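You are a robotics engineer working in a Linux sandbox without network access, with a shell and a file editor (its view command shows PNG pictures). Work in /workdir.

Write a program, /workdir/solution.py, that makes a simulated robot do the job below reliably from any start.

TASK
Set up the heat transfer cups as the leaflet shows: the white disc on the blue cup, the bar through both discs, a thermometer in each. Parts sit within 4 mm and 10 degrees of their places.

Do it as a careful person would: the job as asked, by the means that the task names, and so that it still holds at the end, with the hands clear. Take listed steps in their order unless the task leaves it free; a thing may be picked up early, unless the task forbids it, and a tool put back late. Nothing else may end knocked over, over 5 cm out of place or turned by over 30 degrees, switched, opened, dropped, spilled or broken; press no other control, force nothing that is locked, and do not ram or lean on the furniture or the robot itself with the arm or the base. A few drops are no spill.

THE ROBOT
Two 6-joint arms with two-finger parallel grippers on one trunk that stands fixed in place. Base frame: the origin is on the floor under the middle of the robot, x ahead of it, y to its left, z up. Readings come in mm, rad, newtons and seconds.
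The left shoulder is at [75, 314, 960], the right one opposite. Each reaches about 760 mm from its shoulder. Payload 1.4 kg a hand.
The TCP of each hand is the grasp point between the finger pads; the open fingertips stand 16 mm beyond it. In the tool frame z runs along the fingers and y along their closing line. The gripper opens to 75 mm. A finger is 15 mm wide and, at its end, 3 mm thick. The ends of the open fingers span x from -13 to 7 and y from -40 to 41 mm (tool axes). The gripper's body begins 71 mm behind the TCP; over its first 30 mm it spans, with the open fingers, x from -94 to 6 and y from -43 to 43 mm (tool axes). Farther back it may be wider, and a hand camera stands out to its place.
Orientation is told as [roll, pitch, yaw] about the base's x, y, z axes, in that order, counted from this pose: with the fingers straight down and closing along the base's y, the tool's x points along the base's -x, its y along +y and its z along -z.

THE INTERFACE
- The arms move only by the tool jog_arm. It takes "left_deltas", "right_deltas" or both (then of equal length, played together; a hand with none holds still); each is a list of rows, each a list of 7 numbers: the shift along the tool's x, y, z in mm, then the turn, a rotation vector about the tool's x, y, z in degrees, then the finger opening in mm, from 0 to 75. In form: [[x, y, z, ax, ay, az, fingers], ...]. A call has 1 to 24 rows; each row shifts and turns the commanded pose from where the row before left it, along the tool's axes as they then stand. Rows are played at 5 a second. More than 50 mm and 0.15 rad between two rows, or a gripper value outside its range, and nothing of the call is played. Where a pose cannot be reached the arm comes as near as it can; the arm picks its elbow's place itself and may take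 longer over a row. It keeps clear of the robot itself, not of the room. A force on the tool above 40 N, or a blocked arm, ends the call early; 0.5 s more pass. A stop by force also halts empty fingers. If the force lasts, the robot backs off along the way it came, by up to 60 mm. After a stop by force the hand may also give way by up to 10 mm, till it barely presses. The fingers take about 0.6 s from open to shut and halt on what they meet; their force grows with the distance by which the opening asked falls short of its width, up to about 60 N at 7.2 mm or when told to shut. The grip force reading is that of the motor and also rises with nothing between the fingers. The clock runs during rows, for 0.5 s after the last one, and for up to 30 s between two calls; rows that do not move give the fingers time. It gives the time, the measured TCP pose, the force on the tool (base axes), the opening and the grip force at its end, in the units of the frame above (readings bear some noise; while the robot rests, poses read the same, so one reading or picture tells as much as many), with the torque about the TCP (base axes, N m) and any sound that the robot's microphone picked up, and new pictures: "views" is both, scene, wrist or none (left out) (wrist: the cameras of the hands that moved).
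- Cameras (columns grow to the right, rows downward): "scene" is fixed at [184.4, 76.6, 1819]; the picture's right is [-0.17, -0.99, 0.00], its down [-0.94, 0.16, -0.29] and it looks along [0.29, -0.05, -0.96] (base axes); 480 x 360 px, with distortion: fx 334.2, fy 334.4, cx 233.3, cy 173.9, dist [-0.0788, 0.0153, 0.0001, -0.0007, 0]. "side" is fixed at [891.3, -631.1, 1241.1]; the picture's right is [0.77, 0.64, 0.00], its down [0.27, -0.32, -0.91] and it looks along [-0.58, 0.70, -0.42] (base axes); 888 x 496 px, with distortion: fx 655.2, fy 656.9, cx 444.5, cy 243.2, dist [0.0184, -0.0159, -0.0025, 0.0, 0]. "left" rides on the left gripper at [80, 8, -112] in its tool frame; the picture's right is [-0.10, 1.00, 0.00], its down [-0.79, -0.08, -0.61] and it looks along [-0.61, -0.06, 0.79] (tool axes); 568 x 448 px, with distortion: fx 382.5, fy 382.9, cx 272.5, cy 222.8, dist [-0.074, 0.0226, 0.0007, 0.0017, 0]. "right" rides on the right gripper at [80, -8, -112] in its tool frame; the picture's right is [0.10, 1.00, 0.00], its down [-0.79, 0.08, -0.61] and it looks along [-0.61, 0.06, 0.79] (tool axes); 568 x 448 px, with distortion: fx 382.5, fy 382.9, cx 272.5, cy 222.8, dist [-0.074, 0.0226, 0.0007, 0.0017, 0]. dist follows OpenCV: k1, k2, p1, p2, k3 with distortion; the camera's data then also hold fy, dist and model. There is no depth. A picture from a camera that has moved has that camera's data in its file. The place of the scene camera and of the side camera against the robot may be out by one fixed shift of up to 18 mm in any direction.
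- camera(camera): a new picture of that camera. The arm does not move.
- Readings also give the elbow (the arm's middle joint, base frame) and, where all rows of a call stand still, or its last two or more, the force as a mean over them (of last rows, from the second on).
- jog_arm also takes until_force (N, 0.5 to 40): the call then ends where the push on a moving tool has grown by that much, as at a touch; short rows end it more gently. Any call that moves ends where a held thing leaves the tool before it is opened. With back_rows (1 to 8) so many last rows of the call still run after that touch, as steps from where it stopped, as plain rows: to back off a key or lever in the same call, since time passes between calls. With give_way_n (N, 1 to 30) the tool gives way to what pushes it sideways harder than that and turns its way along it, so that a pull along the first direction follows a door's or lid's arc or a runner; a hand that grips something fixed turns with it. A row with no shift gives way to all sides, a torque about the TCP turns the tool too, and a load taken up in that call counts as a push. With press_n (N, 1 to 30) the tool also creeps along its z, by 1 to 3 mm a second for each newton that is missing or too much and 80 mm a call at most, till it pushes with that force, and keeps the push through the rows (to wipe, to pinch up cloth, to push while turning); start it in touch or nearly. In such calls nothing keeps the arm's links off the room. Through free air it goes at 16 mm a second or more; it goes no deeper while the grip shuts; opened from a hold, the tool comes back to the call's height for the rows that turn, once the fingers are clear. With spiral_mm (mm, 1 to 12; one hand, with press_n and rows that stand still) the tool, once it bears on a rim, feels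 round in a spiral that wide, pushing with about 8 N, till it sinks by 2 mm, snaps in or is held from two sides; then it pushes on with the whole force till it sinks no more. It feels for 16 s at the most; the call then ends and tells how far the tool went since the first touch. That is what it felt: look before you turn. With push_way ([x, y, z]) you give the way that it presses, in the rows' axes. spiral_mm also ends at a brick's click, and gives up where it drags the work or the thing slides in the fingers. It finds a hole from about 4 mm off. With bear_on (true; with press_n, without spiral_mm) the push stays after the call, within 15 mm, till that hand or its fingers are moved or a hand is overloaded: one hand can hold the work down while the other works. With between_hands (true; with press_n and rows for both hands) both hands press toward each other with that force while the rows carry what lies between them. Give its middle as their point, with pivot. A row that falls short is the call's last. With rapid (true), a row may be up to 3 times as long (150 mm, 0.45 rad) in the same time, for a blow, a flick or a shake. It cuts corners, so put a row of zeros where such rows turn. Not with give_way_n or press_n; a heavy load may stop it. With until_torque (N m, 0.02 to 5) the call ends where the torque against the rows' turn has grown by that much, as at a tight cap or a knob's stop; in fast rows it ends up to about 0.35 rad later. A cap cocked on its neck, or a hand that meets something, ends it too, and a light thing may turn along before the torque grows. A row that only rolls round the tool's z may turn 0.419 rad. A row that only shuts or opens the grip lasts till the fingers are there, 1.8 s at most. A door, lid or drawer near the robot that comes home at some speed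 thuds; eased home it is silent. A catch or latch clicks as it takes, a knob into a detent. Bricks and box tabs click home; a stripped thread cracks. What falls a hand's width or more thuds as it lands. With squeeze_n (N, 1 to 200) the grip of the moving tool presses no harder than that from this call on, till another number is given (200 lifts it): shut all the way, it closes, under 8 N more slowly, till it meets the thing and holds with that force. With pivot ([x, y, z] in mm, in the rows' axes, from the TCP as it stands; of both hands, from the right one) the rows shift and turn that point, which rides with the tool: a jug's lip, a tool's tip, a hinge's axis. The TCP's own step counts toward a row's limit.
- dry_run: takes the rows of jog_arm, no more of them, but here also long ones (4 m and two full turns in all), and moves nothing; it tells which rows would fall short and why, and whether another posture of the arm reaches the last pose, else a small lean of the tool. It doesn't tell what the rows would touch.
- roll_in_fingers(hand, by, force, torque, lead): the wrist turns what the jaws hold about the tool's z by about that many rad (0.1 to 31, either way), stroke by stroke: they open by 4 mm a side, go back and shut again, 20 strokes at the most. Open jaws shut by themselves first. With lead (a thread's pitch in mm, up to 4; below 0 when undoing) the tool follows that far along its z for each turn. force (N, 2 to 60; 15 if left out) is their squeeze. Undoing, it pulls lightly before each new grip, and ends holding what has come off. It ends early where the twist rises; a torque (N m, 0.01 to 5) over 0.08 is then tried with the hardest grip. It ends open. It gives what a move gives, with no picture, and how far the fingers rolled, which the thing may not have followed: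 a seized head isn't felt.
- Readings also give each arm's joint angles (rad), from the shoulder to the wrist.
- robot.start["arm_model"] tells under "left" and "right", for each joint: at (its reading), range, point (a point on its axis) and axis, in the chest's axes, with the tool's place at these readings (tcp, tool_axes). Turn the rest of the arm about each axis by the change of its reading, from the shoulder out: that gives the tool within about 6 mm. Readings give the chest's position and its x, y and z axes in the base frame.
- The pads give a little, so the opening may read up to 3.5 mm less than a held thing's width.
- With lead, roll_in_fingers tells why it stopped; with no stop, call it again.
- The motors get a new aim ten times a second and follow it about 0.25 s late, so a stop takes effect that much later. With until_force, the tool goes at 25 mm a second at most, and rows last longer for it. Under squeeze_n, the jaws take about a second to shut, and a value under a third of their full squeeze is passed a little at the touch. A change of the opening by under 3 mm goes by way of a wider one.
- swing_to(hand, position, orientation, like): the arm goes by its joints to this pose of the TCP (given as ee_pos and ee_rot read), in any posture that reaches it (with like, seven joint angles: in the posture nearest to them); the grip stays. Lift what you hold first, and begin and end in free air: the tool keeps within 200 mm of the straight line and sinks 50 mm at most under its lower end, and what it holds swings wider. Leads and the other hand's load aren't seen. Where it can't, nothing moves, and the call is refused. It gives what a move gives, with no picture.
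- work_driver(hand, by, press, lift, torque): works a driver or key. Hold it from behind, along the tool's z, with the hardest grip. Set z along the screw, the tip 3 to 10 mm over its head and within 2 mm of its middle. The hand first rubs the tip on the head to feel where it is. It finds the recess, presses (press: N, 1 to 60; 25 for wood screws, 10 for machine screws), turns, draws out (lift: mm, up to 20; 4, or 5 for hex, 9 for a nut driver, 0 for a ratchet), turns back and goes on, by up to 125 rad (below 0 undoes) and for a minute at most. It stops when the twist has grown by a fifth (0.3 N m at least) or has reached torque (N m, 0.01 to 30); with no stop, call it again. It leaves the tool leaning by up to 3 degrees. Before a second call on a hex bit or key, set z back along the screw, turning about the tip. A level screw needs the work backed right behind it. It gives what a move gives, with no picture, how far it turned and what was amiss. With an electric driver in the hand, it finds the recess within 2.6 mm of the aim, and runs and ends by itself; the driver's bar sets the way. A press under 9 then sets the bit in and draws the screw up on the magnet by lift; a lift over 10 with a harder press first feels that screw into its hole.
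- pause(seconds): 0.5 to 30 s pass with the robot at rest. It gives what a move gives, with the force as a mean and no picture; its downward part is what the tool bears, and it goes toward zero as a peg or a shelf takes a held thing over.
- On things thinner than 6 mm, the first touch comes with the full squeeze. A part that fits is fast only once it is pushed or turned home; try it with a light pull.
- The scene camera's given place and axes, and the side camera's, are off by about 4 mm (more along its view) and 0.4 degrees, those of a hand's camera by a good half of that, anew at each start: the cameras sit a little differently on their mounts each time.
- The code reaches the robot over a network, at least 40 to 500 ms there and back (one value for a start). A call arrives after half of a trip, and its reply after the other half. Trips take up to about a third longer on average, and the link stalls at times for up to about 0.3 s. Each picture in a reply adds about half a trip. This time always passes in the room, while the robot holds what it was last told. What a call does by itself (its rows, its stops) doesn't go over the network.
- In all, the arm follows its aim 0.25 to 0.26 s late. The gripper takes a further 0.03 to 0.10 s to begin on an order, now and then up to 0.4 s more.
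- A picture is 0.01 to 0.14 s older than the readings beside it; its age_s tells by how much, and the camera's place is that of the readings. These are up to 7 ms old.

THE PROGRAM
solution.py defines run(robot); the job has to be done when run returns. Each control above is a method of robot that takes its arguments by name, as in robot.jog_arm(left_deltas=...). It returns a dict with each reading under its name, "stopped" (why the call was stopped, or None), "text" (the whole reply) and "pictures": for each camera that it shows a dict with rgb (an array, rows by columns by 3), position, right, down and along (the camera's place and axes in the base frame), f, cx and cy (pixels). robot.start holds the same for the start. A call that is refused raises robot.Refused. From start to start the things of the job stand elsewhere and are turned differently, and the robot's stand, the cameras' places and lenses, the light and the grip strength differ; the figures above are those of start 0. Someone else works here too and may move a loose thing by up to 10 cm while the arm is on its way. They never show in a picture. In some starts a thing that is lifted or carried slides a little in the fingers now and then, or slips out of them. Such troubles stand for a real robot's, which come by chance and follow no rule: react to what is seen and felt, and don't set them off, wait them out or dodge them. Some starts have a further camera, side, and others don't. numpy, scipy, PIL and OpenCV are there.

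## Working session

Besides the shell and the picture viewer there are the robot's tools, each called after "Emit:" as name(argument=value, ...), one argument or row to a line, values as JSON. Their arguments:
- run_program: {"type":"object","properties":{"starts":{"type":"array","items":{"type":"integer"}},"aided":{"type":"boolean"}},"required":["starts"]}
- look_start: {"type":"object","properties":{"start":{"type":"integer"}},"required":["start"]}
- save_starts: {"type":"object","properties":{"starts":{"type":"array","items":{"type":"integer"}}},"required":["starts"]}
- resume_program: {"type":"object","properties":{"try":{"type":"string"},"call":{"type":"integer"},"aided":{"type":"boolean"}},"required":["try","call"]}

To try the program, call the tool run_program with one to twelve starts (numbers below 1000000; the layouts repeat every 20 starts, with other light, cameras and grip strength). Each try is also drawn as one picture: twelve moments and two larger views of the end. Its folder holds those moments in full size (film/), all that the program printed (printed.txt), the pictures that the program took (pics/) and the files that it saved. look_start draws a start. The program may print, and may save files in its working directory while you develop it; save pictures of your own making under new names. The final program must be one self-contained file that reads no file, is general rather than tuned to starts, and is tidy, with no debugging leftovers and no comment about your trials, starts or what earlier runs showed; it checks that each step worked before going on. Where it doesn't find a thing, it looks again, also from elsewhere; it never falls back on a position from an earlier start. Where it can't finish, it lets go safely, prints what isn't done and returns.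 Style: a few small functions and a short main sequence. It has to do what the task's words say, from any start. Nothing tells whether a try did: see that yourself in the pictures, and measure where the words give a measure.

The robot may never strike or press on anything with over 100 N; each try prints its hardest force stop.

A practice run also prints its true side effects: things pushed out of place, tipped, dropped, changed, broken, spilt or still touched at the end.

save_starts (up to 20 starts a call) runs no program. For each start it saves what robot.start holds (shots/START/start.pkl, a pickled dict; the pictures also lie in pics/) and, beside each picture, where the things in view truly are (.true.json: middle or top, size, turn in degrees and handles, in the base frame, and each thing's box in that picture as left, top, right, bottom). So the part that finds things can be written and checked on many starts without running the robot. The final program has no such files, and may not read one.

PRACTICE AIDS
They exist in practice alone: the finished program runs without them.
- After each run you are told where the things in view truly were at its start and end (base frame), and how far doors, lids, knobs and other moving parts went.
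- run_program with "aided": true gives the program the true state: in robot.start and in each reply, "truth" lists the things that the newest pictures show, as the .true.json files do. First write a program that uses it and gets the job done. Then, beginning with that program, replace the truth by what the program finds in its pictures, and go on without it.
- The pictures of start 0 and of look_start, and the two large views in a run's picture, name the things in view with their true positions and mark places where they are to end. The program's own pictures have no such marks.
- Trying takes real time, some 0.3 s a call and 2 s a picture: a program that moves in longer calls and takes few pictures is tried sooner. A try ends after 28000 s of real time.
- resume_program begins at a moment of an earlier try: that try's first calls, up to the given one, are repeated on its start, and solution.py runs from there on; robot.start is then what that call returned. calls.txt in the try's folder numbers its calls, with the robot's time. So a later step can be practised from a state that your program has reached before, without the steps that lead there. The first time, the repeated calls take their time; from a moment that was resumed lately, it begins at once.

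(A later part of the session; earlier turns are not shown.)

```bash
cd /workdir && cat src/a_geom.py src/b_shapes.py src/c_parts.py src/d_vision.py
```

```text
"""Sets up the heat transfer cups as the leaflet shows, guided by the hand cameras."""
import cv2
import numpy as np
from scipy.ndimage import map_coordinates
from scipy.spatial import ConvexHull
from scipy.spatial.transform import Rotation

X, Y, Z = np.eye(3)
DEG = np.pi / 180
TABLE = 740.0
SIDES = ("left", "right")


class Trouble(Exception):
    """A step did not work out."""


# ---------------------------------------------------------------- poses

def rot(vector):
    return Rotation.from_rotvec(vector).as_matrix()


def rotvec(matrix):
    return Rotation.from_matrix(matrix[..., :3, :3]).as_rotvec()


def pose(turn=np.eye(3), place=(0, 0, 0)):
    """4x4 pose(s) from rotation matrices and positions; both broadcast."""
    place = np.asarray(place, float)
    out = np.zeros(np.broadcast_shapes(turn.shape[:-2], place.shape[:-1]) + (4, 4))
    out[..., :3, :3], out[..., :3, 3], out[..., 3, 3] = turn, place, 1
    return out


def about(axis, angle):
    angle = np.asarray(angle, float)
    return rot(angle.reshape(-1, 1) * axis).reshape(angle.shape + (3, 3))


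def upright(x, y, z, yaw=0.0):
    return pose(about(Z, yaw), np.stack(np.broadcast_arrays(x, y, z), -1))


def shifted(frame, shift):
    return pose(place=shift) @ frame


def inv(frame):
    return np.linalg.inv(frame)


def apply(frame, points):
    return points @ np.swapaxes(frame[..., :3, :3], -1, -2) + frame[..., None, :3, 3]


def unit(vector):
    return vector / np.maximum(np.linalg.norm(vector, axis=-1, keepdims=True), 1e-9)


def wrap(angle):
    return (angle + np.pi) % (2 * np.pi) - np.pi


def yaw_of(frame):
    return np.arctan2(frame[1, 0], frame[0, 0])


def tilt_of(frame):
    return np.arccos(np.clip(frame[2, 2], -1, 1))


def twisted(frame, twist):
    return frame @ pose(rot(twist[3:]), twist[:3])


def adjoint(frame):
    """Carries a twist (shift, turn) given in the frame into the frame's parent."""
    turn, lever = frame[:3, :3], np.cross(frame[:3, 3], frame[:3, :3].T).T
    return np.block([[turn, lever], [np.zeros((3, 3)), turn]])


def between(start, end, count):
    """Evenly spaced poses after start, up to end."""
    shares = np.arange(1, count + 1)[:, None] / count
    return pose(start[:3, :3] @ rot(shares * rotvec(inv(start) @ end)), start[:3, 3] + shares * (end - start)[:3, 3])


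def spread(shift, turn):
    """Standard deviations of a twist from mm and degrees, each one number or three."""
    return np.r_[np.ones(3) * shift, np.ones(3) * turn * DEG]


# ---------------------------------------------------------------- the arms

BASES = {"left": np.array([60.0, 300, 960]), "right": np.array([60.0, -300, 960])}
LIMITS = np.array([[-2.5, 2.5], [-1.536, 2.059], [0.28, 3.054], [-1.536, 1.536],
                   [-1.536, 1.536], [-2.059, 2.059]])
SHOULDER, UPPER, FORE, WRIST, PALM = 20.0, 264.0, np.array([245.0, 0, 60]), 74.0, np.array([44.0, 0, 166.3])
FINGERS_DOWN = np.diag([-1.0, 1, -1])


def links(side, q):
    """Poses of the six joints' links and of the tool."""
    q = np.moveaxis(np.asarray(q), -1, 0)
    steps = [pose(about(Z, q[0]), BASES[side]), pose(about(Y, q[1]), SHOULDER * X),
             pose(about(Y, q[2] - np.pi / 2), UPPER * Z), pose(about(Y, q[3]), FORE),
             pose(about(Z, q[4]), WRIST * X), pose(about(Y, np.pi / 2) @ about(Z, q[5])), pose(place=PALM)]
    for i in range(1, 7):
        steps[i] = steps[i - 1] @ steps[i]
    return steps


def forward(side, q):
    return links(side, q)[-1]


def joint_twists(side, q):
    """The base-frame twist that each joint causes, as columns."""
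    return np.array([adjoint(link)[:, axis] for link, axis in zip(links(side, q), (5, 4, 4, 4, 5, 5))]).T


def inverse(side, tool):
    """Joint angles for tool pose(s); NaN where the arm is too short."""
    x, y, z = (tool[..., :3, i] for i in range(3))
    wrist = tool[..., :3, 3] - PALM[0] * x - PALM[2] * z - BASES[side]
    heading = np.arctan2(wrist[..., 1], wrist[..., 0])
    c, s = np.cos(heading), np.sin(heading)
    dip = wrap(np.arctan2(-z[..., 2], z[..., 0] * c + z[..., 1] * s) - np.pi / 2) + np.pi / 2
    out = np.hypot(wrist[..., 0], wrist[..., 1]) - SHOULDER - WRIST * np.cos(dip)
    up, fore = wrist[..., 2] + WRIST * np.sin(dip), np.linalg.norm(FORE)
    cosine = (out ** 2 + up ** 2 - UPPER ** 2 - fore ** 2) / (2 * UPPER * fore)
    bend = np.where(cosine < 1, np.arccos(np.clip(cosine, -1, 1)), np.nan)
    shoulder = np.arctan2(out, up) - np.arctan2(fore * np.sin(bend), UPPER + fore * np.cos(bend))
    elbow = bend + np.arctan2(FORE[2], FORE[0])
    under = -np.stack([np.sin(dip) * c, np.sin(dip) * s, np.cos(dip)], -1)
    swing = np.arcsin(np.clip(z[..., 1] * c - z[..., 0] * s, -1, 1))
    roll = np.arctan2(-(under * y).sum(-1), (under * x).sum(-1))
    return np.stack([heading, shoulder, elbow, dip + np.pi / 2 - shoulder - elbow, swing, roll], -1)


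def read_joints(reply, side):
    turn = Rotation.from_euler("xyz", reply[side + "_ee_rot"]).as_matrix()
    return inverse(side, pose(turn @ FINGERS_DOWN, reply[side + "_ee_pos"]))


def slack(q):
    """How far the joints are from their nearest limit (negative when out of reach)."""
    return np.nan_to_num(np.minimum(q - LIMITS[:, 0], LIMITS[:, 1] - q), nan=-1.0).min(-1)


def hand_turn(yaw, pitch, roll=0.0):
    """The tool's axes: from fingers down, leaning forward by pitch and sideways by roll."""
    return about(Z, yaw) @ about(X, roll) @ about(Y, -np.asarray(pitch)) @ FINGERS_DOWN


# ---------------------------------------------------------------- shapes

# How an edge looks from outside to inside: weights of brightness and of red minus blue.
ANY, LIGHT, DARK, WOOD, BLUE = (0, 0), (1, 0), (-1, 0), (0, 1), (0, -1)
FACETS = 18


def convex(corners):
    """Face planes (n, d) of a convex solid, repeated to a common number."""
    planes = np.unique(ConvexHull(corners).equations.round(5), axis=0)
    return np.resize(planes, (FACETS, 4))


def edge_rows(points, along, inward, look):
    return np.hstack([np.broadcast_to(a, (len(points), n))
                      for a, n in ((points, 3), (along, 3), (inward, 3), (look, 2))])


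def line(start, end, step):
    count = max(2, int(np.linalg.norm(end - start) / step))
    return start + np.outer((np.arange(count) + 0.5) / count, end - start)


def circle(axis, radius, step):
    """Unit vectors all round an axis."""
    angle = np.linspace(0, 2 * np.pi, max(12, int(2 * np.pi * radius / step)), endpoint=False)
    first = unit(np.cross(axis, Y))
    return np.outer(np.cos(angle), first) + np.outer(np.sin(angle), np.cross(axis, first))


def corner_edges(points, cap, wall, eye, looks):
    """Edges where a cap and a wall meet; looks: of the cap's outline, the wall's and the crease."""
    sight = eye - points
    cap, wall = np.broadcast_to(cap, points.shape), np.broadcast_to(wall, points.shape)
    sees_cap, sees_wall = (sight * cap).sum(1) > 0, (sight * wall).sum(1) > 0
    cases = (sees_cap & ~sees_wall, -wall), (sees_wall & ~sees_cap, -cap), (sees_cap & sees_wall, -wall)
    return [edge_rows(points, np.cross(cap, wall), inward, look)[seen]
            for (seen, inward), look in zip(cases, looks) if look is not None]


class Tube:
    """A solid cylinder from start to end; caps: the looks of its two rims."""

    def __init__(self, start, end, radius, look=None, caps=((), ())):
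        self.start, self.end, self.radius = np.array(start, float), np.array(end, float), radius
        self.axis, self.look, self.caps = unit(self.end - self.start), look, caps
        rim = radius * circle(self.axis, 16.5, 2 * np.pi)
        self.corners = np.vstack([self.start + rim, self.end + rim])

    def edges(self, eye, step):
        radial, rows = circle(self.axis, self.radius, step), []
        for centre, cap, looks in zip((self.start, self.end), (-self.axis, self.axis), self.caps):
            rows += corner_edges(centre + self.radius * radial, cap, radial, eye, looks)
        away = eye - self.start - self.axis * ((eye - self.start) @ self.axis)
        graze = np.arccos(min(1.0, self.radius / np.linalg.norm(away)))
        for sign in (1, -1) if self.look is not None else ():
            out = rot(sign * graze * self.axis) @ unit(away)
            rows.append(edge_rows(line(self.start, self.end, step) + self.radius * out, self.axis, -out, self.look))
        return rows


class Box:
    """A solid box between two corners; crease: the look of its top edges against its walls."""

    def __init__(self, low, high, look=None, crease=None, top=True):
        self.centre, self.half = np.add(low, high) / 2, np.subtract(high, low) / 2
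        self.look, self.crease, self.caps = look, crease, (Z, -Z) if top else (-Z,)
        self.corners = self.centre + self.half * (2 * np.indices((2, 2, 2)).reshape(3, -1)[::-1].T - 1)

    def edges(self, eye, step):
        rows = []
        for cap, wall in [(c, w) for c in self.caps for w in (X, -X, Y, -Y)] + [(c, w) for c in (X, -X) for w in (Y, -Y)]:
            middle, half = self.centre + self.half * (cap + wall), self.half * np.cross(cap, wall)
            looks = self.look, self.look, self.crease if cap[2] > 0 else None
            rows += corner_edges(line(middle - half, middle + half, step), cap, wall, eye, looks)
        return rows


class Mouth:
    """The outline of a round (size: radius) or oblong (size: half sides) opening in a top face."""
    corners = None

    def __init__(self, centre, size, look=DARK):
        self.centre, self.size, self.look = np.array(centre, float), size, look

    def edges(self, eye, step):
        if eye[2] < self.centre[2] + 0.12 * np.linalg.norm(eye - self.centre):
            return []
        if np.isscalar(self.size):
            radial = circle(Z, self.size, step / 2 if self.size < 10 else step)
            return [edge_rows(self.centre + self.size * radial, np.cross(Z, radial), -radial, self.look)]
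        half = np.r_[self.size, 0]
        return [edge_rows(line(-half * along, half * along, step / 2) + self.centre + half * out, along, -out, self.look)
                for out, along in ((X, Y), (-X, Y), (Y, X), (-Y, X))]


class Sheet:
    """A leaning sheet with these four corners; the room beneath it counts as solid."""

    def __init__(self, outline, look):
        self.outline, self.look = np.array(outline, float), look
        self.corners = np.vstack([self.outline, self.outline * (1, 1, 0)])

    def edges(self, eye, step):
        return [edge_rows(line(start, end, step), unit(end - start), unit(self.outline.mean(0) - (start + end) / 2), self.look)
                for start, end in zip(self.outline, np.roll(self.outline, 1, axis=0))]


# ---------------------------------------------------------------- the kit, each thing from the middle of its foot

WELLS = np.array([(-55, 0, 24), (55, 0, 24)])
SLOT, HOLE = np.array([9.1, 0, 18.6]), np.array([-10, 0, 18.6])
LEG, BLOCK_HOLE, RACK_FLOOR = 46, 32, 8


def disc_shape(look, crease):
    return [Tube((0, 0, 8.2), (0, 0, 19), 28.9, look, ((None, look), (look, None, crease))),
            Tube((0, 0, 0), (0, 0, 8.2), 20), Mouth(SLOT, (3.22, 8.85)), Mouth(HOLE, 3.8)]


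SHAPES = {
    "holder": [Box((-111.1, -48.6, 2.9), (111.1, 48.6, 24), WOOD, LIGHT)] + [Mouth(well, 30.67) for well in WELLS],
    "sleeve": [Tube((0, 0, 0), (0, 0, 60), 29.9, ANY, ((None, ANY), (ANY, None, LIGHT))), Mouth((0, 0, 60), 24.95)],
    "white cup": [Tube((0, 0, 0), (0, 0, 75), 24.55, LIGHT, ((None, LIGHT), (LIGHT, None, LIGHT))), Mouth((0, 0, 75), 21.2)],
    "blue cup": [Tube((0, 0, 0), (0, 0, 75), 24.55, BLUE, ((None, BLUE), (BLUE,))), Mouth((0, 0, 75), 22.4, WOOD)],
    "white disc": disc_shape(LIGHT, LIGHT),
    "black disc": disc_shape(DARK, None),
    "bar": [Box((x - 2.5, -8, 0), (x + 2.5, 8, 95), ANY, top=False) for x in (LEG, -LEG)]
    + [Tube((-30.4, y, 119.7), (30.4, y, 119.7), 8.6, ANY, ((ANY, ANY), (ANY, ANY))) for y in (4.5, -4.5)],
    "thermometer": [Tube((0, 0, 0), (0, 0, 200), 3.66, ANY, ((None, ANY), (ANY, ANY))),
                    Tube((0, 0, 151.1), (0, 0, 161.3), 7.4, DARK, ((DARK, DARK), (DARK, DARK)))],
    "stand": [Box((-62, -28, 0), (62, 28, 30), WOOD, LIGHT)],
    "block": [Box((-28, -55, 0), (28, 55, 45), WOOD, LIGHT)],
    "leaflet": [Sheet([(-210, -96, 2), (210, -96, 2), (210, 94, 265), (-210, 94, 265)], LIGHT)],
}


def solids_of(parts):
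    return np.array([convex(part.corners) for part in parts if part.corners is not None])


def moved_solids(frame, solids):
    return solids @ inv(frame)


FINGER = np.array([(x, y, z) for x, thick, z in ((9, 4, 17), (-13, 4, 17), (11, 27, -56), (11, 27, -71), (-94, 12, -56), (-94, 12, -71))
                   for y in (-1, thick)], float)
FINGER_SOLIDS = [convex(FINGER * (1, sign, 1)) for sign in (1, -1)]
PALM_SOLIDS = solids_of([Box((-96, -52, -101), (10, 52, -62)), Tube((-44, 0, -200), (-44, 0, -100), 34)])


def hand_solids(opening):
    fingers = [moved_solids(pose(place=sign * opening / 2 * Y), solid) for sign, solid in zip((1, -1), FINGER_SOLIDS)]
    return np.concatenate([fingers, PALM_SOLIDS])


def hidden(points, eyes, solids):
    """Which points lie in or behind one of the solids, seen from the eye or eyes."""
    points, eyes = np.broadcast_arrays(points, eyes)
    rays, starts, out = (points - eyes).reshape(-1, 3).T, eyes.reshape(-1, 3).T, False
    for solid in solids:
        slope = solid[:, :3] @ rays + 1e-9
        cross = -(solid[:, :3] @ starts + solid[:, 3:] + 0.6) / slope
        out = out | (np.where(slope < 0, cross, 0).max(0, initial=0) < np.where(slope > 0, cross, 1).min(0, initial=1))
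    return np.broadcast_to(out, rays.shape[1:]).reshape(points.shape[:-1])


# ---------------------------------------------------------------- pictures

PAD = 200


def camera_pose(data):
    axes = np.array([data["right"], data["down"], data["along"]]).T
    return pose(Rotation.from_matrix(axes).as_matrix(), data["position"])


class Picture:
    """One camera picture with its lens and its brightness and colour gradients."""

    def __init__(self, data, camera):
        self.rgb, self.camera = np.asarray(data["rgb"], np.float32), camera
        self.size = np.array(self.rgb.shape[1::-1])
        self.focal = np.array([data["f"], data.get("fy", data["f"])])
        self.centre = np.array([data["cx"], data["cy"]])
        self.dist = np.array(data.get("dist", np.zeros(5)))
        smooth = cv2.GaussianBlur(self.rgb, (0, 0), 0.9)
        tone = smooth / np.median(smooth, axis=(0, 1)) * np.median(smooth)
        layers = smooth.mean(2), 0.6 * (tone[..., 0] - tone[..., 2])
        self.slopes = np.dstack([cv2.Sobel(a, cv2.CV_32F, 1 - k, k) / 8 for a in layers for k in (0, 1)])
        self.noise = 0.6 + 1.5 * np.median(np.linalg.norm(self.slopes, axis=2))
        self.covered = np.zeros(self.size[::-1], bool)
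        self.maps = {}

    def project(self, points):
        """Pixels of points given in the camera's frame."""
        x, y = np.moveaxis(np.clip(points[..., :2] / np.maximum(points[..., 2:], 1), -1.3, 1.3), -1, 0)
        k1, k2, p1, p2, k3 = self.dist
        r2 = x * x + y * y
        gain = 1 + r2 * (k1 + r2 * (k2 + r2 * k3)) + 2 * p1 * y + 2 * p2 * x
        return np.stack([x * gain + p2 * r2, y * gain + p1 * r2], -1) * self.focal + self.centre

    def inside(self, pixels, border=3):
        return ((pixels > border) & (pixels < self.size - 1 - border)).all(-1)

    def outline(self, edges, relative):
        """Pixels and inward normals of model edges for a pose in the camera's frame."""
        points = apply(relative, edges[:, :3])
        pixels = self.project(points)
        along, inward = (self.project(points + 0.1 * edges[:, k:k + 3] @ relative[:3, :3].T) - pixels for k in (3, 6))
        normals = unit(along[:, ::-1] * (1, -1))
        return pixels, normals * np.sign((normals * inward).sum(1, keepdims=True) + 1e-12)

    def cover(self, solids):
        """Notes the pixels that are filled by these solids."""
        rows, columns = np.mgrid[2:self.size[1]:4, 2:self.size[0]:4]
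        rays = (np.c_[columns.ravel(), rows.ravel()] - self.centre) / self.focal
        rays *= 1 - self.dist[0] * (rays ** 2).sum(1, keepdims=True)
        view = self.camera.pose()
        mask = hidden(apply(view, 2000 * np.c_[rays, np.ones(len(rays))]), view[:3, 3], solids).reshape(rows.shape)
        self.covered |= cv2.resize(mask.astype(np.uint8), tuple(self.size), interpolation=cv2.INTER_NEAREST) > 0

    def colours(self, points):
        """The colours at those of these points that are in view."""
        pixels = self.project(apply(inv(self.camera.pose()), points))
        columns, rows = np.round(pixels[self.inside(pixels)]).astype(int).T
        return self.rgb[rows, columns][~self.covered[rows, columns]]

    def response(self, slopes, normals, looks):
        """Edge strength across the normals, and its merit from 0 to 1."""
        across = slopes[..., ::2] * normals[..., :1] + slopes[..., 1::2] * normals[..., 1:]
        power, signed = slopes[..., ::2] ** 2 + slopes[..., 1::2] ** 2, looks.any(-1)
        strength = np.where(signed, (across * looks).sum(-1), np.linalg.norm(across, axis=-1))
        power = np.where(signed, (power * looks ** 2).sum(-1), power.sum(-1))
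        return strength, (strength.clip(0) ** 2 / (power + 1e-6)) ** 3 * power / (power + self.noise ** 2)

    def trace(self, pixels, normals, looks, reach):
        """For each point, the offset along its normal to the likeliest edge, and that edge's merit."""
        steps = np.arange(-reach - 0.5, reach + 0.6, 0.5)
        spots = pixels[:, None] + steps[:, None] * normals[:, None]
        tangents = normals[:, None, ::-1] * (1, -1)
        slopes = sum(cv2.remap(self.slopes, (spots + t * tangents).astype(np.float32), None, cv2.INTER_CUBIC)
                     for t in (-1.5, 0, 1.5)) / 3
        strength, merit = self.response(slopes, normals[:, None], looks[:, None])
        before, here, after = strength[:, :-2], strength[:, 1:-1], strength[:, 2:]
        offsets = steps[1:-1] + (0.25 * (before - after) / np.minimum(before - 2 * here + after, -1e-6)).clip(-0.5, 0.5)
        merit = np.where((here >= before) & (here > after), merit[:, 1:-1], 0)
        liking = merit * np.abs(here) ** 0.3 * np.exp(-(steps[1:-1] / reach) ** 2)
        best = np.arange(len(pixels)), liking.argmax(1)
        return offsets[best], merit[best]

    def merit_map(self, look, sector):
        """Half-size map of nearby edges with this look and direction, with a wide neutral border."""
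        if (look, sector) not in self.maps:
            normal = np.array([np.cos(sector * np.pi / 8), np.sin(sector * np.pi / 8)], np.float32)
            merit = self.response(self.slopes[::2, ::2], normal, np.array(look, np.float32))[1]
            merit = cv2.GaussianBlur(cv2.dilate(merit, np.ones((2, 2))), (0, 0), 0.9)
            merit -= 0.7 * cv2.blur(merit, (15, 15))
            merit[self.covered[::2, ::2]] = 0.15
            self.maps[look, sector] = np.pad(merit, PAD, constant_values=0.15)
        return self.maps[look, sector]

    def shift_scores(self, pixels, normals, looks, reach):
        """The outline's mean merit for every shift of up to twice reach pixels, in steps of two."""
        sectors = np.round(np.arctan2(normals[:, 1], normals[:, 0]) * 8 / np.pi).astype(int) % 16
        cells = np.clip(np.round(pixels / 2 + 0.5), reach - PAD, self.size // 2 + PAD - reach - 1).astype(int) + PAD
        return sum(self.merit_map(tuple(look), sector)[y - reach:y + reach + 1, x - reach:x + reach + 1]
                   for (x, y), sector, look in zip(cells, sectors, looks)) / len(cells)
```

```bash
cd /workdir && cat src/e_world.py src/f_survey.py
```

```text
# ---------------------------------------------------------------- the estimate

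class Frame:
    """A pose relative to a parent frame; its six unknown corrections are part of one Kalman state."""

    def __init__(self, world, parent, local, sigma, kind=None):
        self.parent, self.local, self.kind = parent, local, kind
        self.span = slice(len(world.cov), len(world.cov) + 6)
        world.cov = np.pad(world.cov, (0, 6))
        world.frames.append(self)
        world.loosen(self, sigma)

    def pose(self, state=None):
        local = self.local if state is None else twisted(self.local, state[self.span])
        return local if self.parent is None else self.parent.pose(state) @ local

    def twists(self, state):
        """How the frame's base-frame twist depends on the state."""
        out = np.zeros((6, len(state))) if self.parent is None else self.parent.twists(state)
        out[:, self.span] = adjoint(self.pose(state))
        return out

    def correct(self, state):
        self.local = twisted(self.local, state[self.span])

    def solids(self):
        return moved_solids(self.pose(), SOLIDS[self.kind])

    def point(self, local=(0, 0, 0)):
        return apply(self.pose(), np.array([local], float))[0]


class Hand(Frame):
    """A hand, whose corrections are offsets of its arm's joint readings."""

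    def __init__(self, world, side, sigma):
        super().__init__(world, None, None, sigma)
        self.side, self.joints, self.offsets, self.opening = side, np.zeros(6), np.zeros(6), 75.0

    def angles(self, state=None):
        return self.joints + self.offsets + (0 if state is None else state[self.span])

    def pose(self, state=None):
        return forward(self.side, self.angles(state))

    def twists(self, state):
        out = np.zeros((6, len(state)))
        out[:, self.span] = joint_twists(self.side, self.angles(state))
        return out

    def correct(self, state):
        self.offsets = self.offsets + state[self.span]

    def solids(self):
        return arm_solids(self.side, self.angles(), self.opening)


SOLIDS = {kind: solids_of(parts) for kind, parts in SHAPES.items()}
PIXEL_NOISE = 0.8


class Match:
    """A thing's edges fitted to a picture, starting from a guess of the state."""

    def __init__(self, world, picture, thing, state):
        self.world, self.picture, self.thing, self.state = world, picture, thing, state
        self.quality, self.count, self.surprise = 0.0, 0, 0.0
        self.relate()

    def relate(self):
        place, camera = self.thing.pose(self.state), self.picture.camera
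        self.relative = inv(camera.pose(self.state)) @ place
        self.link = adjoint(inv(place)) @ (self.thing.twists(self.state) - camera.twists(self.state))

    def visible_edges(self, spacing=4.0, past_hand=False):
        eye, place = inv(self.relative)[:3, 3], self.thing.pose()
        step = spacing * np.linalg.norm(eye) / self.picture.focal[0]
        edges = np.vstack([rows for part in SHAPES[self.thing.kind] for rows in part.edges(eye, step)])
        hand = self.picture.camera.parent
        solids = self.world.solids(but=[hand]) @ place
        if hand is not None and not past_hand:
            solids = np.concatenate([solids, hand_solids(hand.opening) @ self.picture.camera.local @ self.relative])
        return edges[~hidden(edges[:, :3], eye, solids)]

    def sensitivity(self, edges, pixels, normals):
        """Pixels moved along the normals for each part of a twist of the thing."""
        moves = [self.picture.project(apply(self.relative, edges[:, :3] + 0.1 * axis)) - pixels for axis in (X, Y, Z)]
        rates = 10 * np.stack([(move * normals).sum(1) for move in moves], 1)
        return np.hstack([rates, np.cross(edges[:, :3], rates)])

    def solve(self, rates, offsets, weights, scale):
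        """One robust Gauss-Newton step against the prior."""
        cross = self.world.cov @ self.link.T
        prior, wanted, misses = self.link @ cross, offsets + rates @ self.link @ self.state, offsets
        for _ in range(4):
            weighted = rates.T * weights / (1 + (misses / scale) ** 2) ** 2
            self.information = weighted @ rates
            pull = np.linalg.solve(np.eye(6) + self.information @ prior, weighted @ wanted)
            misses = wanted - rates @ prior @ pull
        self.state, self.surprise = cross @ pull, pull @ prior @ pull
        self.relate()

    def refine(self, reaches=(5, 4, 3, 2, 2)):
        for reach in reaches:
            edges = self.visible_edges()
            pixels, normals = self.picture.outline(edges, self.relative)
            edges, pixels, normals = (a[self.picture.inside(pixels)] for a in (edges, pixels, normals))
            self.quality, self.count = 0.0, len(edges)
            if self.count < 12:
                break
            offsets, merit = self.picture.trace(pixels, normals, edges[:, 9:], reach)
            self.quality = np.mean(merit / (1 + (offsets / 1.2) ** 4))
            dev("fit", self, edges, pixels, normals, offsets, merit)
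            self.solve(self.sensitivity(edges, pixels, normals), offsets, merit / PIXEL_NOISE ** 2, 0.6 * reach)
        return self

    def guesses(self, rng):
        """The best few fits among poses drawn from the prior and shifted over the picture."""
        edges = self.visible_edges(6.0, past_hand=True)
        edges = edges[::len(edges) // 100 + 1]
        if len(edges) < 8:
            return []
        prior = self.link @ self.world.cov @ self.link.T
        draws = rng.multivariate_normal(np.zeros(6), prior, 40, method="eigh") * np.r_[0, np.full(39, 1.3)][:, None]
        outlines = [self.picture.outline(edges, twisted(self.relative, draw)) for draw in draws]
        middles = np.array([pixels.mean(0) for pixels, _ in outlines])
        if np.std([pixels for pixels, _ in outlines], axis=0).max() < 1.5:
            return []
        scatter = np.cov((middles - middles[0]).T) + 4 * np.eye(2)
        reach = int(np.clip(1.5 * np.sqrt(scatter.diagonal().max()), 4, PAD / 2 - 1))
        grid = 2.0 * np.moveaxis(np.mgrid[-reach:reach + 1, -reach:reach + 1][::-1], 0, -1)
        penalty = 0.01 * ((grid @ inv(scatter)) * grid).sum(-1)
        scores = np.array([self.picture.shift_scores(pixels - middle + middles[0], normals, edges[:, 9:], reach)
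                           for (pixels, normals), middle in zip(outlines, middles)]) - penalty
        found = []
        for _ in range(4):
            best, row, column = np.unravel_index(scores.argmax(), scores.shape)
            scores[:, max(row - 2, 0):row + 3, max(column - 2, 0):column + 3] = -1
            target = outlines[best][0] - middles[best] + middles[0] + grid[row, column]
            guess = Match(self.world, self.picture, self.thing, self.state)
            for _ in range(2):
                pixels, normals = self.picture.outline(edges, guess.relative)
                guess.solve(guess.sensitivity(edges, pixels, normals), ((target - pixels) * normals).sum(1), 0.3, 1e4)
            found.append(guess.refine())
        return found

    def worth(self):
        return self.quality * self.count / (self.count + 15) - 0.004 * self.surprise

    def convincing(self):
        return self.worth() > (0.3 if self.thing.kind == "bar" else 0.38)


class World:
    """Where hands, cameras and things are, with one covariance for all of them."""

    def __init__(self):
        self.frames, self.cov = [], np.zeros((0, 0))
        self.rng = np.random.default_rng(0)

    def solids(self, but=()):
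        frames = [frame for frame in self.frames if (frame.kind or isinstance(frame, Hand)) and frame not in but]
        return np.concatenate([STAND_SOLIDS] + [frame.solids() for frame in frames])

    def loosen(self, frame, sigma, axes=np.eye(4)):
        """Adds doubt to a frame's pose; sigma holds in the given axes of that frame."""
        root = adjoint(axes) * sigma
        self.cov[frame.span, frame.span] += root @ root.T

    def settle(self, frame, parent, place, sigma, axes=np.eye(4)):
        """Gives a frame a new parent and pose and forgets what was known of it."""
        frame.parent, frame.local = parent, place if parent is None else inv(parent.pose()) @ place
        self.cov[frame.span], self.cov[:, frame.span] = 0, 0
        self.loosen(frame, sigma, axes)

    def turn(self, frame, angle):
        """Turns a frame about its own z."""
        change = upright(0, 0, 0, angle)
        frame.local = frame.local @ change
        self.cov[frame.span] = adjoint(inv(change)) @ self.cov[frame.span]
        self.cov[:, frame.span] = self.cov[:, frame.span] @ adjoint(inv(change)).T

    def doubt(self, frame, other):
        """The covariance of a frame's twist against another frame, in its own axes."""
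        state = np.zeros(len(self.cov))
        link = adjoint(inv(frame.pose())) @ (frame.twists(state) - other.twists(state))
        return link @ self.cov @ link.T

    def fit(self, picture, thing):
        return Match(self, picture, thing, np.zeros(len(self.cov)))

    def search(self, picture, thing):
        start = self.fit(picture, thing)
        return max(start.guesses(self.rng) + [start.refine()], key=Match.worth)

    def accept(self, match):
        cross = self.cov @ match.link.T
        gain = np.linalg.solve(np.eye(6) + match.information @ match.link @ cross, match.information)
        self.cov = self.cov - cross @ gain @ cross.T
        self.cov = (self.cov + self.cov.T) / 2
        for frame in self.frames:
            frame.correct(match.state)


# ---------------------------------------------------------------- finding things by colour

def ring(radius, height, count=12):
    return radius * circle(Z, count + 0.5, 2 * np.pi) + height * Z


def patch(xs, ys, height):
    return np.array([(x, y, height) for x in xs for y in ys], float)


def border(half_x, half_y, height):
    return np.vstack([patch(np.linspace(-0.8, 0.8, 5) * half_x, (-half_y, half_y), height),
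                      patch((-half_x, half_x), np.linspace(-0.7, 0.7, 4) * half_y, height)])


def leaflet_face(xs, shares):
    return np.array([(x, -96 + 190 * share, 265 * share) for x in xs for share in shares])


# Ranges of log brightness and of log red over blue, both against the table top.
TONES = {"table": (-0.4, 0.18, -0.12, 0.15), "wood": (-0.45, 0.5, 0.6, 1.3), "white": (0.3, 2, -0.15, 0.3),
         "black": (-5, -0.85, -0.35, 0.3), "blue": (-1.2, 0.2, -4, -0.45), "rim": (0.1, 1, -0.35, -0.02),
         "pale": (0.15, 2, -0.02, 0.3), "shade": (-1.6, -0.3, -0.4, 0.3), "dim": (-1.6, 0, -0.6, 0.3),
         "well": (-0.7, 0.1, 0.6, 1.4)}
# For each kind: the turn after which it looks the same again, and groups of points with their tone.
COLOURS = {
    "leaflet": (2 * np.pi, [(leaflet_face(np.linspace(-195, 195, 9), (0.03, 0.45, 0.85)), "white"),
                            (leaflet_face((-203, 203), np.linspace(0.1, 0.95, 6)), "white"),
                            (patch(np.linspace(-200, 200, 9), [-112], 0), "table"),
                            (leaflet_face((-226, 226), np.linspace(0.05, 0.6, 5)), "table")]),
    "holder": (np.pi, [(border(102, 40, 25), "wood"), (patch((-65, -55, -45, 45, 55, 65), (-10, 10), 20), "well"),
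                       (border(124, 62, 10), "table")]),
    "stand": (np.pi, [(border(56, 22, 30), "wood"), (patch((-22, -11, 0, 11, 22), (-5, 5), 125), "white"),
                      (border(76, 42, 15), "table")]),
    "block": (np.pi, [(border(22, 49, 45), "wood"), (patch([0], (-12, 0, 12), 45), "wood"), (border(46, 73, 25), "table")]),
    "blue cup": (0, [(ring(23, 70), "blue"), (ring(19, 25), "blue"), (ring(8, 75), "dim"), (ring(46, 40), "table")]),
    "white disc": (0, [(ring(22, 20), "white"), (ring(40, 15), "table")]),
    "black disc": (0, [(ring(22, 20), "black"), (ring(8, 20), "black"), (ring(42, 15), "table")]),
    "sleeve": (0, [(ring(27.5, 60), "rim"), (ring(15, 60), "shade"), (ring(48, 35), "table")]),
    "white cup": (0, [(ring(22.5, 75), "pale"), (ring(9, 75), "dim"), (ring(46, 40), "table")]),
}
ENOUGH = {"blue cup": 0.7, "sleeve": 1.09, "white cup": 1.05, "white disc": 1.1}
CELL = 2.5
AREA = np.arange(40, 1100, CELL), np.arange(-800, 850, CELL)


class Plan:
    """A picture seen as maps of the table top, one for each height and tone."""

    def __init__(self, picture):
        self.picture, self.layers, self.maps = picture, {}, {}
        rgb = np.log(cv2.GaussianBlur(picture.rgb, (0, 0), 0.5) + 6)
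        self.tones = np.dstack([rgb.mean(2), rgb[..., 0] - rgb[..., 2]])
        self.tones[picture.covered] = np.nan
        middle = self.layer(0)[70:260, 150:500].reshape(-1, 2)
        counts, *bins = np.histogram2d(*middle[np.isfinite(middle[:, 0])].T, (np.arange(4, 5.6, 0.04), np.arange(-0.5, 0.5, 0.02)))
        peak = np.unravel_index(cv2.GaussianBlur(counts, (0, 0), 1.5).argmax(), counts.shape)
        self.table = np.array([edges[i:i + 2].mean() for edges, i in zip(bins, peak)], np.float32)

    def layer(self, height):
        if height not in self.layers:
            grid = np.stack(np.broadcast_arrays(AREA[0][::4, None], AREA[1][::4], TABLE + height), -1)
            pixels = self.picture.project(apply(inv(self.picture.camera.pose()), grid)).astype(np.float32)
            pixels = cv2.warpAffine(pixels, 4.0 * np.eye(2, 3), (len(AREA[1]), len(AREA[0])), borderMode=cv2.BORDER_REPLICATE)
            self.layers[height] = cv2.remap(self.tones, pixels, None, cv2.INTER_LINEAR, borderValue=(np.nan,) * 4)
        return self.layers[height]

    def tone_map(self, tone, height):
        if (tone, height) not in self.maps:
            values, limits = np.moveaxis(self.layer(height) - self.table, 2, 0), np.reshape(TONES[tone], (2, 2)).tolist()
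            outside = sum(((v - v.clip(*limit)) / soft) ** 2 for v, limit, soft in zip(values, limits, (0.12, 0.08)))
            self.maps[tone, height] = np.pad(np.nan_to_num(np.exp(-outside), nan=0.35), 120, constant_values=0.35)
        return self.maps[tone, height]

    def scores(self, groups, turn):
        rows, columns, total = len(AREA[0]), len(AREA[1]), 1.0
        for points, tone in groups:
            cells = np.round(points @ turn.T / (CELL, CELL, 5)).astype(int) + (120, 120, 0)
            fit = sum(self.tone_map(tone, 5 * z)[x:x + rows, y:y + columns] for x, y, z in cells) / len(cells)
            total = total * (0.1 + 0.9 * fit)
        return total ** (1 / len(groups))

    def candidates(self, kind, count=5):
        """The best places for a kind of thing, as (score, pose)."""
        period, groups = COLOURS[kind]
        yaws = np.arange(0, period or 0.01, 6 * DEG)
        best, which = 0.0, 0
        for i, yaw in enumerate(yaws):
            score = self.scores(groups, about(Z, yaw))
            best, which = np.maximum(best, score), np.where(score > best, i, which)
        found = []
        for _ in range(count):
            x, y = np.unravel_index(best.argmax(), best.shape)
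            found.append((best[x, y], upright(AREA[0][x], AREA[1][y], TABLE, yaws[which[x, y]])))
            best[max(x - 18, 0):x + 19, max(y - 18, 0):y + 19] = 0
        return found


NOWHERE = upright(0, 0, -3000)


def standing(shift, turn):
    """The doubt about a thing that stands flat."""
    return spread((shift, shift, 0.3), (0.1, 0.1, turn))


def spot(world, picture, thing):
    """Looks for a thing all over a picture, by its colours and then its edges."""
    sigma, trials = standing(60, 10 if COLOURS[thing.kind][0] else 0), []
    world.settle(thing, None, NOWHERE, sigma)
    others = world.solids()
    for score, place in Plan(picture).candidates(thing.kind):
        if score > 0.45 and distance(place[:3, 3] + 10 * Z, others) > 15:
            thing.local = place
            match = world.fit(picture, thing).refine((4, 3, 2, 2))
            trials.append((score + 0.6 * match.worth(), place, match))
            dev("trial", thing, score, match)
    score, place, match = max(trials, key=lambda trial: trial[0], default=(0, NOWHERE, None))
    found = score > ENOUGH.get(thing.kind, 1.0)
    thing.local = place if found else NOWHERE
    if found:
        world.accept(match)
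        world.loosen(thing, sigma / 25)
        picture.cover(thing.solids())
    return found
```

```bash
cd /workdir && cat src/g_room.py src/h_arm.py src/i_look.py
```

```text
# ---------------------------------------------------------------- the room that an arm needs

# Balls that fill an arm, as link, x, y, z and radius; those of a finger are counted from its pad.
ARM_BALLS = np.array([(1, 0, 0, 150, 36), (1, 0, 0, 205, 38), (1, 0, 0, 264, 48)]
                     + [(2, x, 0, 60, 42) for x in (0, 60, 120, 180, 245)]
                     + [(3, 35, 0, 15, 42), (3, 74, 0, 55, 48), (4, 10, 0, 0, 42), (6, 80, 0, -112, 24), (6, 45, 0, -120, 14)])
PALM_BALLS = np.array([(6, -44, 0, -120, 40)] + [(6, x, y, -84, 25) for x in (-74, -44, -14) for y in (-32, 0, 32)])
FINGER_BALLS = np.array([(6, -9, 2, 12, 4), (6, 3, 2, 12, 4), (6, -8, 3, 1, 7), (6, 2, 3, 1, 7), (6, -6, 6, -15, 14),
                         (6, -10, 10, -36, 19), (6, -35, 8, -48, 18), (6, -8, 12, -60, 19), (6, -55, 8, -60, 17), (6, -82, 6, -62, 14)])
STAND_SOLIDS = solids_of([Box((-140, -435, 780), (160, 435, 850)), Tube((-60, 0, 850), (-60, 0, 1800), 35)]
                         + [Tube(base - 110 * Z, base + 35 * Z, 45) for base in BASES.values()])
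BALL_FACES = unit(np.array([n for n in np.indices((3, 3, 3)).reshape(3, -1).T - 1.0 if 1 <= n @ n <= 2]))


def skin(parts):
    """Points spread over the outside of a thing."""
    halves = [np.split(part.corners, 2) for part in parts if part.corners is not None]
    return np.vstack([np.linspace(low, high, 2 + int(np.linalg.norm(high[0] - low[0]) / 30))[:, ::1 + len(low) // 8].reshape(-1, 3)
                      for low, high in halves])


def balls_of(opening, load=()):
    """The balls of a whole arm; load: points of what it holds, in the tool's frame."""
    fingers = [(FINGER_BALLS + (0, 0, opening / 2, 0, 0)) * (1, 1, sign, 1, 1) for sign in (1, -1)]
    return np.vstack([ARM_BALLS, PALM_BALLS, *fingers] + [(6, *point, 0) for point in load])


def ball_centres(side, angles, balls):
    frames = np.stack(links(side, angles), -3)[..., balls[:, 0].astype(int), :3, :]
    return np.einsum("...bij,bj->...bi", frames[..., :3], balls[:, 1:4]) + frames[..., 3]


def arm_solids(side, angles, opening):
    reach = ball_centres(side, angles, ARM_BALLS) @ BALL_FACES.T + ARM_BALLS[:, 4:]
    planes = np.dstack([np.broadcast_to(BALL_FACES, reach.shape + (3,)), -reach])
    return np.concatenate([moved_solids(forward(side, angles), hand_solids(opening)), planes])


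def distance(points, solids):
    """How far points are at least from the nearest of the solids."""
    columns = np.c_[points.reshape(-1, 3), np.ones(points.size // 3)].T.astype(np.float32)
    gaps = np.full(columns.shape[1], 1e3, np.float32)
    for solid in solids.astype(np.float32):
        np.minimum(gaps, (solid @ columns).max(0), out=gaps)
    return gaps.reshape(points.shape[:-1])


def clearance(side, angles, balls, solids):
    """The least gap between the arm and the table or the solids, for each posture."""
    centres = ball_centres(side, angles, balls)
    return (np.minimum(distance(centres, solids), centres[..., 2] - TABLE) - balls[:, 4]).min(-1)


def strain(angles):
    """A cost that grows near the joints' limits and is infinite beyond them."""
    room, elbow = slack(angles), np.nan_to_num(angles[..., 2])
    cost = (np.maximum(0.4 - room, 0) / 0.2) ** 2 + (np.maximum(1 - elbow, 0) / 0.4) ** 2 + (np.maximum(elbow - 2.3, 0) / 0.2) ** 2
    return np.where(room > 0.07, cost, np.inf)


def bent_paths(start, goal, bends, count):
    """Joint paths with two arches added to the straight one; they are slow at both ends."""
    share = (1 - np.cos(np.linspace(0, np.pi, count)))[:, None] / 2
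    arch = np.sin(np.pi * share) ** 0.8
    return start + share * (goal - start) + arch * ((1 - share) * bends[..., None, 0, :] + share * bends[..., None, 1, :])


def find_path(side, start, goal, balls, solids, rng):
    """A short joint path that keeps well clear, by narrowing down random arches."""
    mean, sigma = np.zeros((2, 6)), np.array([0.25, 0.35, 0.35, 0.35, 0.25, 0.25]) * np.ones((2, 1))
    least = min(20, clearance(side, np.array([start, goal]), balls, solids).min()) - 4
    best, margin = mean, min(0.06, slack(start), slack(goal)) - 1e-6
    for turn in range(12):
        bends = np.concatenate([[best], mean + sigma * rng.normal(size=(50 if turn else 0, 2, 6))])
        paths = bent_paths(start, goal, bends, 22)
        gaps = clearance(side, paths, balls, solids)
        steps = np.linalg.norm(np.diff(paths, axis=1) * (400, 450, 350, 200, 200, 100), axis=2)
        squeeze = (np.maximum(45 - gaps, 0) / 12) ** 2 + 50 * np.maximum(margin - slack(paths), 0)
        costs = (steps * (1 + squeeze[:, 1:] + squeeze[:, :-1])).sum(1) + 200 * np.maximum(least + 3 - gaps, 0).sum(1)
        order = costs.argsort()
        best = bends[order[0]]
        if turn:
            mean, sigma = bends[order[:8]].mean(0), 0.4 * sigma + 0.6 * bends[order[:8]].std(0)
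        path = bent_paths(start, goal, best, 60)
        if clearance(side, path, balls, solids).min() >= (least if turn > 2 else 40) and slack(path).min() >= margin:
            return bent_paths(start, goal, best, 4 + int(steps[order[0]].sum() / 22))[1:]
    raise Trouble("no free way for the %s arm" % side)


# ---------------------------------------------------------------- moving an arm

FRICTION = np.array([0.22, 1.25, 0.85, 0.58, 0.5, 0.58]) * DEG
PARKING = {side: inverse(side, pose(hand_turn(sign * 80 * DEG, 15 * DEG), (110, sign * 585, 1040))) for side, sign in zip(SIDES, (1, -1))}


class Arm(Hand):
    """Moves an arm by its joints and learns how far each trails its command in either direction."""

    def __init__(self, world, robot, side):
        super().__init__(world, side, np.full(6, 2.2 * DEG))
        self.world, self.robot, self.reply = world, robot, robot.start
        self.joints = self.command = read_joints(robot.start, side)
        self.lags, self.grip, self.load = np.array([-FRICTION, FRICTION]), 75.0, None
        mount = inv(self.pose()) @ camera_pose(robot.start["pictures"][side])
        self.camera = Frame(world, self, mount, spread(1.7, 0.25))

    def read(self, reply):
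        joints = read_joints(reply, self.side)
        travel = np.abs(joints - self.joints)
        drift = 0.12 * np.linalg.norm(travel) + 0.006 * np.minimum(travel / DEG, 1)
        self.world.loosen(self, np.sqrt(drift) * DEG)
        self.reply, self.joints, self.opening = reply, joints, max(reply[self.side + "_opening"], 0)

    def play(self, commands=(), rest=3, **options):
        """Sends joint commands as rows, followed by rows that stand still."""
        stops = np.array([self.command, *commands])
        steps = inv(forward(self.side, stops[:-1])) @ forward(self.side, stops[1:]) if len(commands) else []
        counts = [1 + int(max(np.linalg.norm(step[:3, 3]) / 44, np.linalg.norm(rotvec(step)) / 0.125)) for step in steps]
        aims = np.vstack([stops[:1]] + [np.linspace(a, b, n + 1)[1:] for a, b, n in zip(stops, stops[1:], counts)] + [stops[-1:]] * rest)
        for first in range(0, len(aims) - 1, 24):
            tools = forward(self.side, aims[first:first + 25])
            steps = inv(tools[:-1]) @ tools[1:]
            rows = np.c_[steps[:, :3, 3], rotvec(steps) / DEG, np.full(len(steps), self.grip)]
            self.read(self.robot.jog_arm(**{self.side + "_deltas": rows.tolist()}, **options))
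            self.command = aims[first + len(rows)]
            if self.reply["stopped"] or "as far as the arm can" in self.reply["text"]:
                self.command = self.joints
                raise Trouble("the %s arm stopped: %s" % (self.side, self.reply["stopped"] or "out of reach"))

    def follow(self, path, rest=3, free=True):
        """Follows true joint angles, leading each joint by its friction; free: nothing is touched."""
        lag, at, way, commands = self.command - self.joints, self.joints, np.zeros(6), []
        for goal in np.array(path) - self.offsets:
            moves = np.abs(goal - at) > 0.07 * DEG
            way, at = np.where(moves, np.sign(goal - at), way), np.where(moves, goal, at)
            lag = np.where(moves, np.where(way > 0, self.lags[1], self.lags[0]), lag)
            commands.append(at + lag)
        self.play(commands, rest)
        if free:
            error = np.abs(way) * np.clip(at - self.joints, -DEG, DEG)
            self.lags = self.lags + error * np.where([way < 0, way > 0], 0.6, 0.3)

    def glide(self, goal, step=10, rest=3, free=True):
        """Moves the tool along a straight line."""
        offset = inv(self.pose()) @ goal
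        count = 2 + int(max(np.linalg.norm(offset[:3, 3]), 250 * np.linalg.norm(rotvec(offset))) / step)
        path = inverse(self.side, between(self.pose(), goal, count))
        if slack(path - self.offsets).min() < 0.025:
            raise Trouble("a place is out of the %s arm's reach" % self.side)
        self.follow(path, rest, free)

    def balls(self):
        load = apply(self.load.local, skin(SHAPES[self.load.kind])) if self.load else ()
        return balls_of(self.opening, load)

    def travel(self, goal):
        """Goes round all obstacles to these joint angles."""
        solids = self.world.solids(but=[self, self.load])
        self.follow(find_path(self.side, self.angles(), goal, self.balls(), solids, self.world.rng), rest=4)

    def park(self):
        if np.abs(self.angles() - PARKING[self.side]).max() > 0.2:
            self.travel(PARKING[self.side])

    def fingers(self, opening, squeeze=30):
        self.grip = float(min(opening, 75))
        self.play(rest=6, squeeze_n=squeeze)

    def picture(self):
        self.play(rest=1, views="wrist")
        picture = Picture(self.reply["pictures"][self.side], self.camera)
        picture.cover(moved_solids(self.pose(), hand_solids(self.opening)))
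        return picture


# ---------------------------------------------------------------- looking

SIGHT = np.array([-0.47, 0, 0.883])
VIEWS = np.array([(azimuth * DEG, dip * DEG, scale) for azimuth in range(0, 360, 12) for dip in (15, 27, 39, 51, 63, 75)
                  for scale in (1, 1.2, 1.5, 1.9)])
SWEEP = [(450, 250), (450, -250), (300, 0), (600, 0), (280, 420), (280, -380), (620, 380), (650, -330), (480, 560), (480, -540)]


class Bench:
    """The robot and what it knows of the kit."""

    def __init__(self, robot):
        self.robot, self.world = robot, World()
        self.arms = [Arm(self.world, robot, side) for side in SIDES]
        self.scene = Frame(self.world, None, camera_pose(robot.start["pictures"]["scene"]), spread(9, 0.4))
        self.table = Frame(self.world, None, upright(0, 0, TABLE), np.zeros(6))
        kinds = ("leaflet", "holder", "stand", "block", "blue cup", "white disc", "black disc", "sleeve", "sleeve", "white cup",
                 "bar", "thermometer", "thermometer")
        self.things = [Frame(self.world, None, NOWHERE, np.zeros(6), kind) for kind in kinds]
        self.holder, self.places, self.turned = self.find("holder")[0], [], set()
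        for part, rack, y in zip(self.things[-3:], self.find("stand", "block", "block"), (0, BLOCK_HOLE, -BLOCK_HOLE)):
            self.world.settle(part, rack, NOWHERE @ upright(0, y, RACK_FLOOR), spread((0.8, 0.8, 0.4), (2, 2 * bool(y), 1)))

    def find(self, *kinds):
        return [thing for kind in kinds for thing in self.things if thing.kind == kind]

    def other(self, arm):
        return self.arms[1 - self.arms.index(arm)]

    def nearest_arm(self, point):
        return min(self.arms, key=lambda arm: np.linalg.norm(point - BASES[arm.side]))

    def around(self, point, radius):
        """The things near a point, the broad and plain ones first."""
        return [thing for thing in self.things if thing.kind != "leaflet" and np.linalg.norm((thing.point() - point)[:2]) < radius]


def vantage(bench, arm, points, span, dip, past=(), cost=lambda azimuth: 0, solids=None):
    """Joint angles from which the hand camera sees the points, about span mm off and dip steep."""
    azimuths, dips, scales = VIEWS.T
    turns = hand_turn(azimuths, np.arccos(-SIGHT[0]) - dips)
    eyes = np.mean(points, axis=0) - span * scales[:, None] * (turns @ SIGHT)
    angles = inverse(arm.side, pose(turns, eyes - turns @ arm.camera.local[:3, 3]))
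    costs = strain(angles - arm.offsets) + ((dips - dip) / (22 * DEG)) ** 2 + 3 * (scales - 1) + cost(azimuths)
    fit = np.isfinite(costs)
    angles, eyes, costs = angles[fit], eyes[fit], costs[fit]
    gaps = clearance(arm.side, angles, arm.balls(), bench.world.solids(but=[arm]) if solids is None else solids)
    costs += np.where(gaps > 24, (np.maximum(55 - gaps, 0) / 15) ** 2, np.inf) + 0.3 * np.abs(angles - arm.angles()).sum(1)
    costs += 12 * hidden(np.array(points), eyes[:, None], bench.world.solids(but=[arm, *past])).mean(1)
    if not np.isfinite(costs).any():
        raise Trouble("the %s hand finds no place to look from" % arm.side)
    return angles[costs.argmin()]


def bearing(arm, point):
    """The direction in which a hand's camera sees a point."""
    sight = point - arm.camera.point()
    return np.arctan2(sight[1], sight[0])


def find_slot(bench, picture, disc):
    """Turns a disc's model until its slot and hole lie on those in the picture."""
    relative = bench.world.fit(picture, disc).relative
    edges = np.vstack([rows for part in SHAPES[disc.kind][2:] for rows in part.edges(1000 * Z, 2.0)])
    angles, scores = np.arange(0, 360, 6) * DEG, []
    for angle in angles:
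        pixels, normals = picture.outline(edges, relative @ upright(0, 0, 0, angle))
        inner, outer = (cv2.remap(picture.rgb, (pixels + k * normals)[None].astype(np.float32), None, cv2.INTER_LINEAR) for k in (2, -2))
        scores.append(np.tanh(np.log((outer.sum(2) + 9) / (inner.sum(2) + 9)) / 0.25).mean())
    best, scores = np.argmax(scores), np.array(scores)
    rival = scores[np.abs(wrap(angles - angles[best])) > 35 * DEG].max()
    dev("slot", disc, angles[best], scores[best], rival)
    if scores[best] < rival + 0.04:
        return False
    if disc not in bench.turned or abs(wrap(angles[best])) > 10 * DEG:
        bench.world.turn(disc, angles[best])
        bench.world.loosen(disc, spread(0, (0, 0, 5)))
        bench.turned.add(disc)
    return True


def look(bench, arm, things):
    """Fits things to a new picture of a hand's camera; gives the picture and those that fit."""
    world, picture, seen = bench.world, arm.picture(), []
    dev("before", bench, picture, things)
    for thing in sorted(things, key=bench.things.index):
        match = world.search(picture, thing)
        if match.convincing() and "disc" in thing.kind and thing.parent is None:
            world.accept(match)
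            if not find_slot(bench, picture, thing):
                continue
            match = world.fit(picture, thing).refine()
        dev("match", match)
        if match.convincing():
            world.accept(match)
            seen.append(thing)
    dev("picture", bench, picture)
    return picture, seen


def inspect(bench, arm, thing, cost=lambda azimuth: 0):
    """Takes a hand to see a thing and its neighbours."""
    height = skin(SHAPES[thing.kind])[:, 2].max()
    points = [thing.point(share * height * Z) for share in (0.3, 0.6, 1)]
    bench.other(arm).park()
    arm.travel(vantage(bench, arm, points, 210 + 0.5 * height, (35 if height > 100 else 55) * DEG, [thing, thing.parent], cost))
    return look(bench, arm, bench.around(thing.point(), 170))


def survey(bench, things):
    """Finds things with the scene camera and, failing that, with the hands' cameras."""
    for arm in bench.arms:
        arm.park()
    for thing in things:
        thing.parent, thing.local = None, NOWHERE
    picture = Picture(bench.robot.camera(camera="scene")["pictures"]["scene"], bench.scene)
    for place in SWEEP + [None]:
        picture.cover(bench.world.solids(but=[picture.camera.parent]))
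        things = [thing for thing in things if not spot(bench.world, picture, thing)]
        dev("picture", bench, picture)
        if not things:
            return
        if place:
            point = bench.table.point((*place, 0))
            arm = bench.nearest_arm(point)
            bench.other(arm).park()
            arm.travel(vantage(bench, arm, [point], 420, 60 * DEG))
            picture = look(bench, arm, bench.around(point, 250))[0]
    raise Trouble("the %s is nowhere to be seen" % things[0].kind)


def locate(bench, arm, thing):
    """Sees a thing from near by; where it is not found, it is looked for anew."""
    base, tried = thing.parent or thing, []
    for attempt in range(5):
        picture, seen = inspect(bench, arm, thing, lambda azimuth: sum(4 * np.cos((azimuth - old) / 2) ** 16 for old in tried))
        if thing in seen:
            return picture
        tried.append(bearing(arm, thing.point()))
        if base not in seen and attempt % 2 == 0:
            survey(bench, [base])
    raise Trouble("the %s is not recognised" % thing.kind)


def read_label(bench):
    """Sees the holder with both hands, and turns its model so that the red label is at -y."""
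    holder, votes = bench.holder, []
    faces = [np.array([(x, y, 13) for x in np.linspace(-100, 100, 41)]) for y in (-49, 49)]
    for arm in 2 * bench.arms:
        picture, seen = inspect(bench, arm, holder, lambda azimuth: (1 + len(votes)) * np.cos(azimuth - yaw_of(holder.pose())) ** 2)
        if holder not in seen:
            picture = locate(bench, arm, holder)
        eye = (inv(holder.pose()) @ arm.camera.pose())[:3, 3]
        points = apply(holder.pose(), faces[int(eye[1] > 0)])
        colours = picture.colours(points[~hidden(points, arm.camera.point(), bench.world.solids(but=[arm, holder]))])
        plain = len(colours) > 8 and abs(eye[1]) > 49 + 0.15 * np.linalg.norm(eye)
        red = plain and np.mean(colours[:, 0] > 2.4 * colours[:, 1]) > 0.25
        dev("label", eye, colours)
        votes.append(plain * (1 + red) * (1 if red == (eye[1] < 0) else -1))
        if len(votes) > 1 and sum(votes):
            return bench.world.turn(holder, np.pi * (sum(votes) < 0))
    raise Trouble("the holder's label cannot be read")
```

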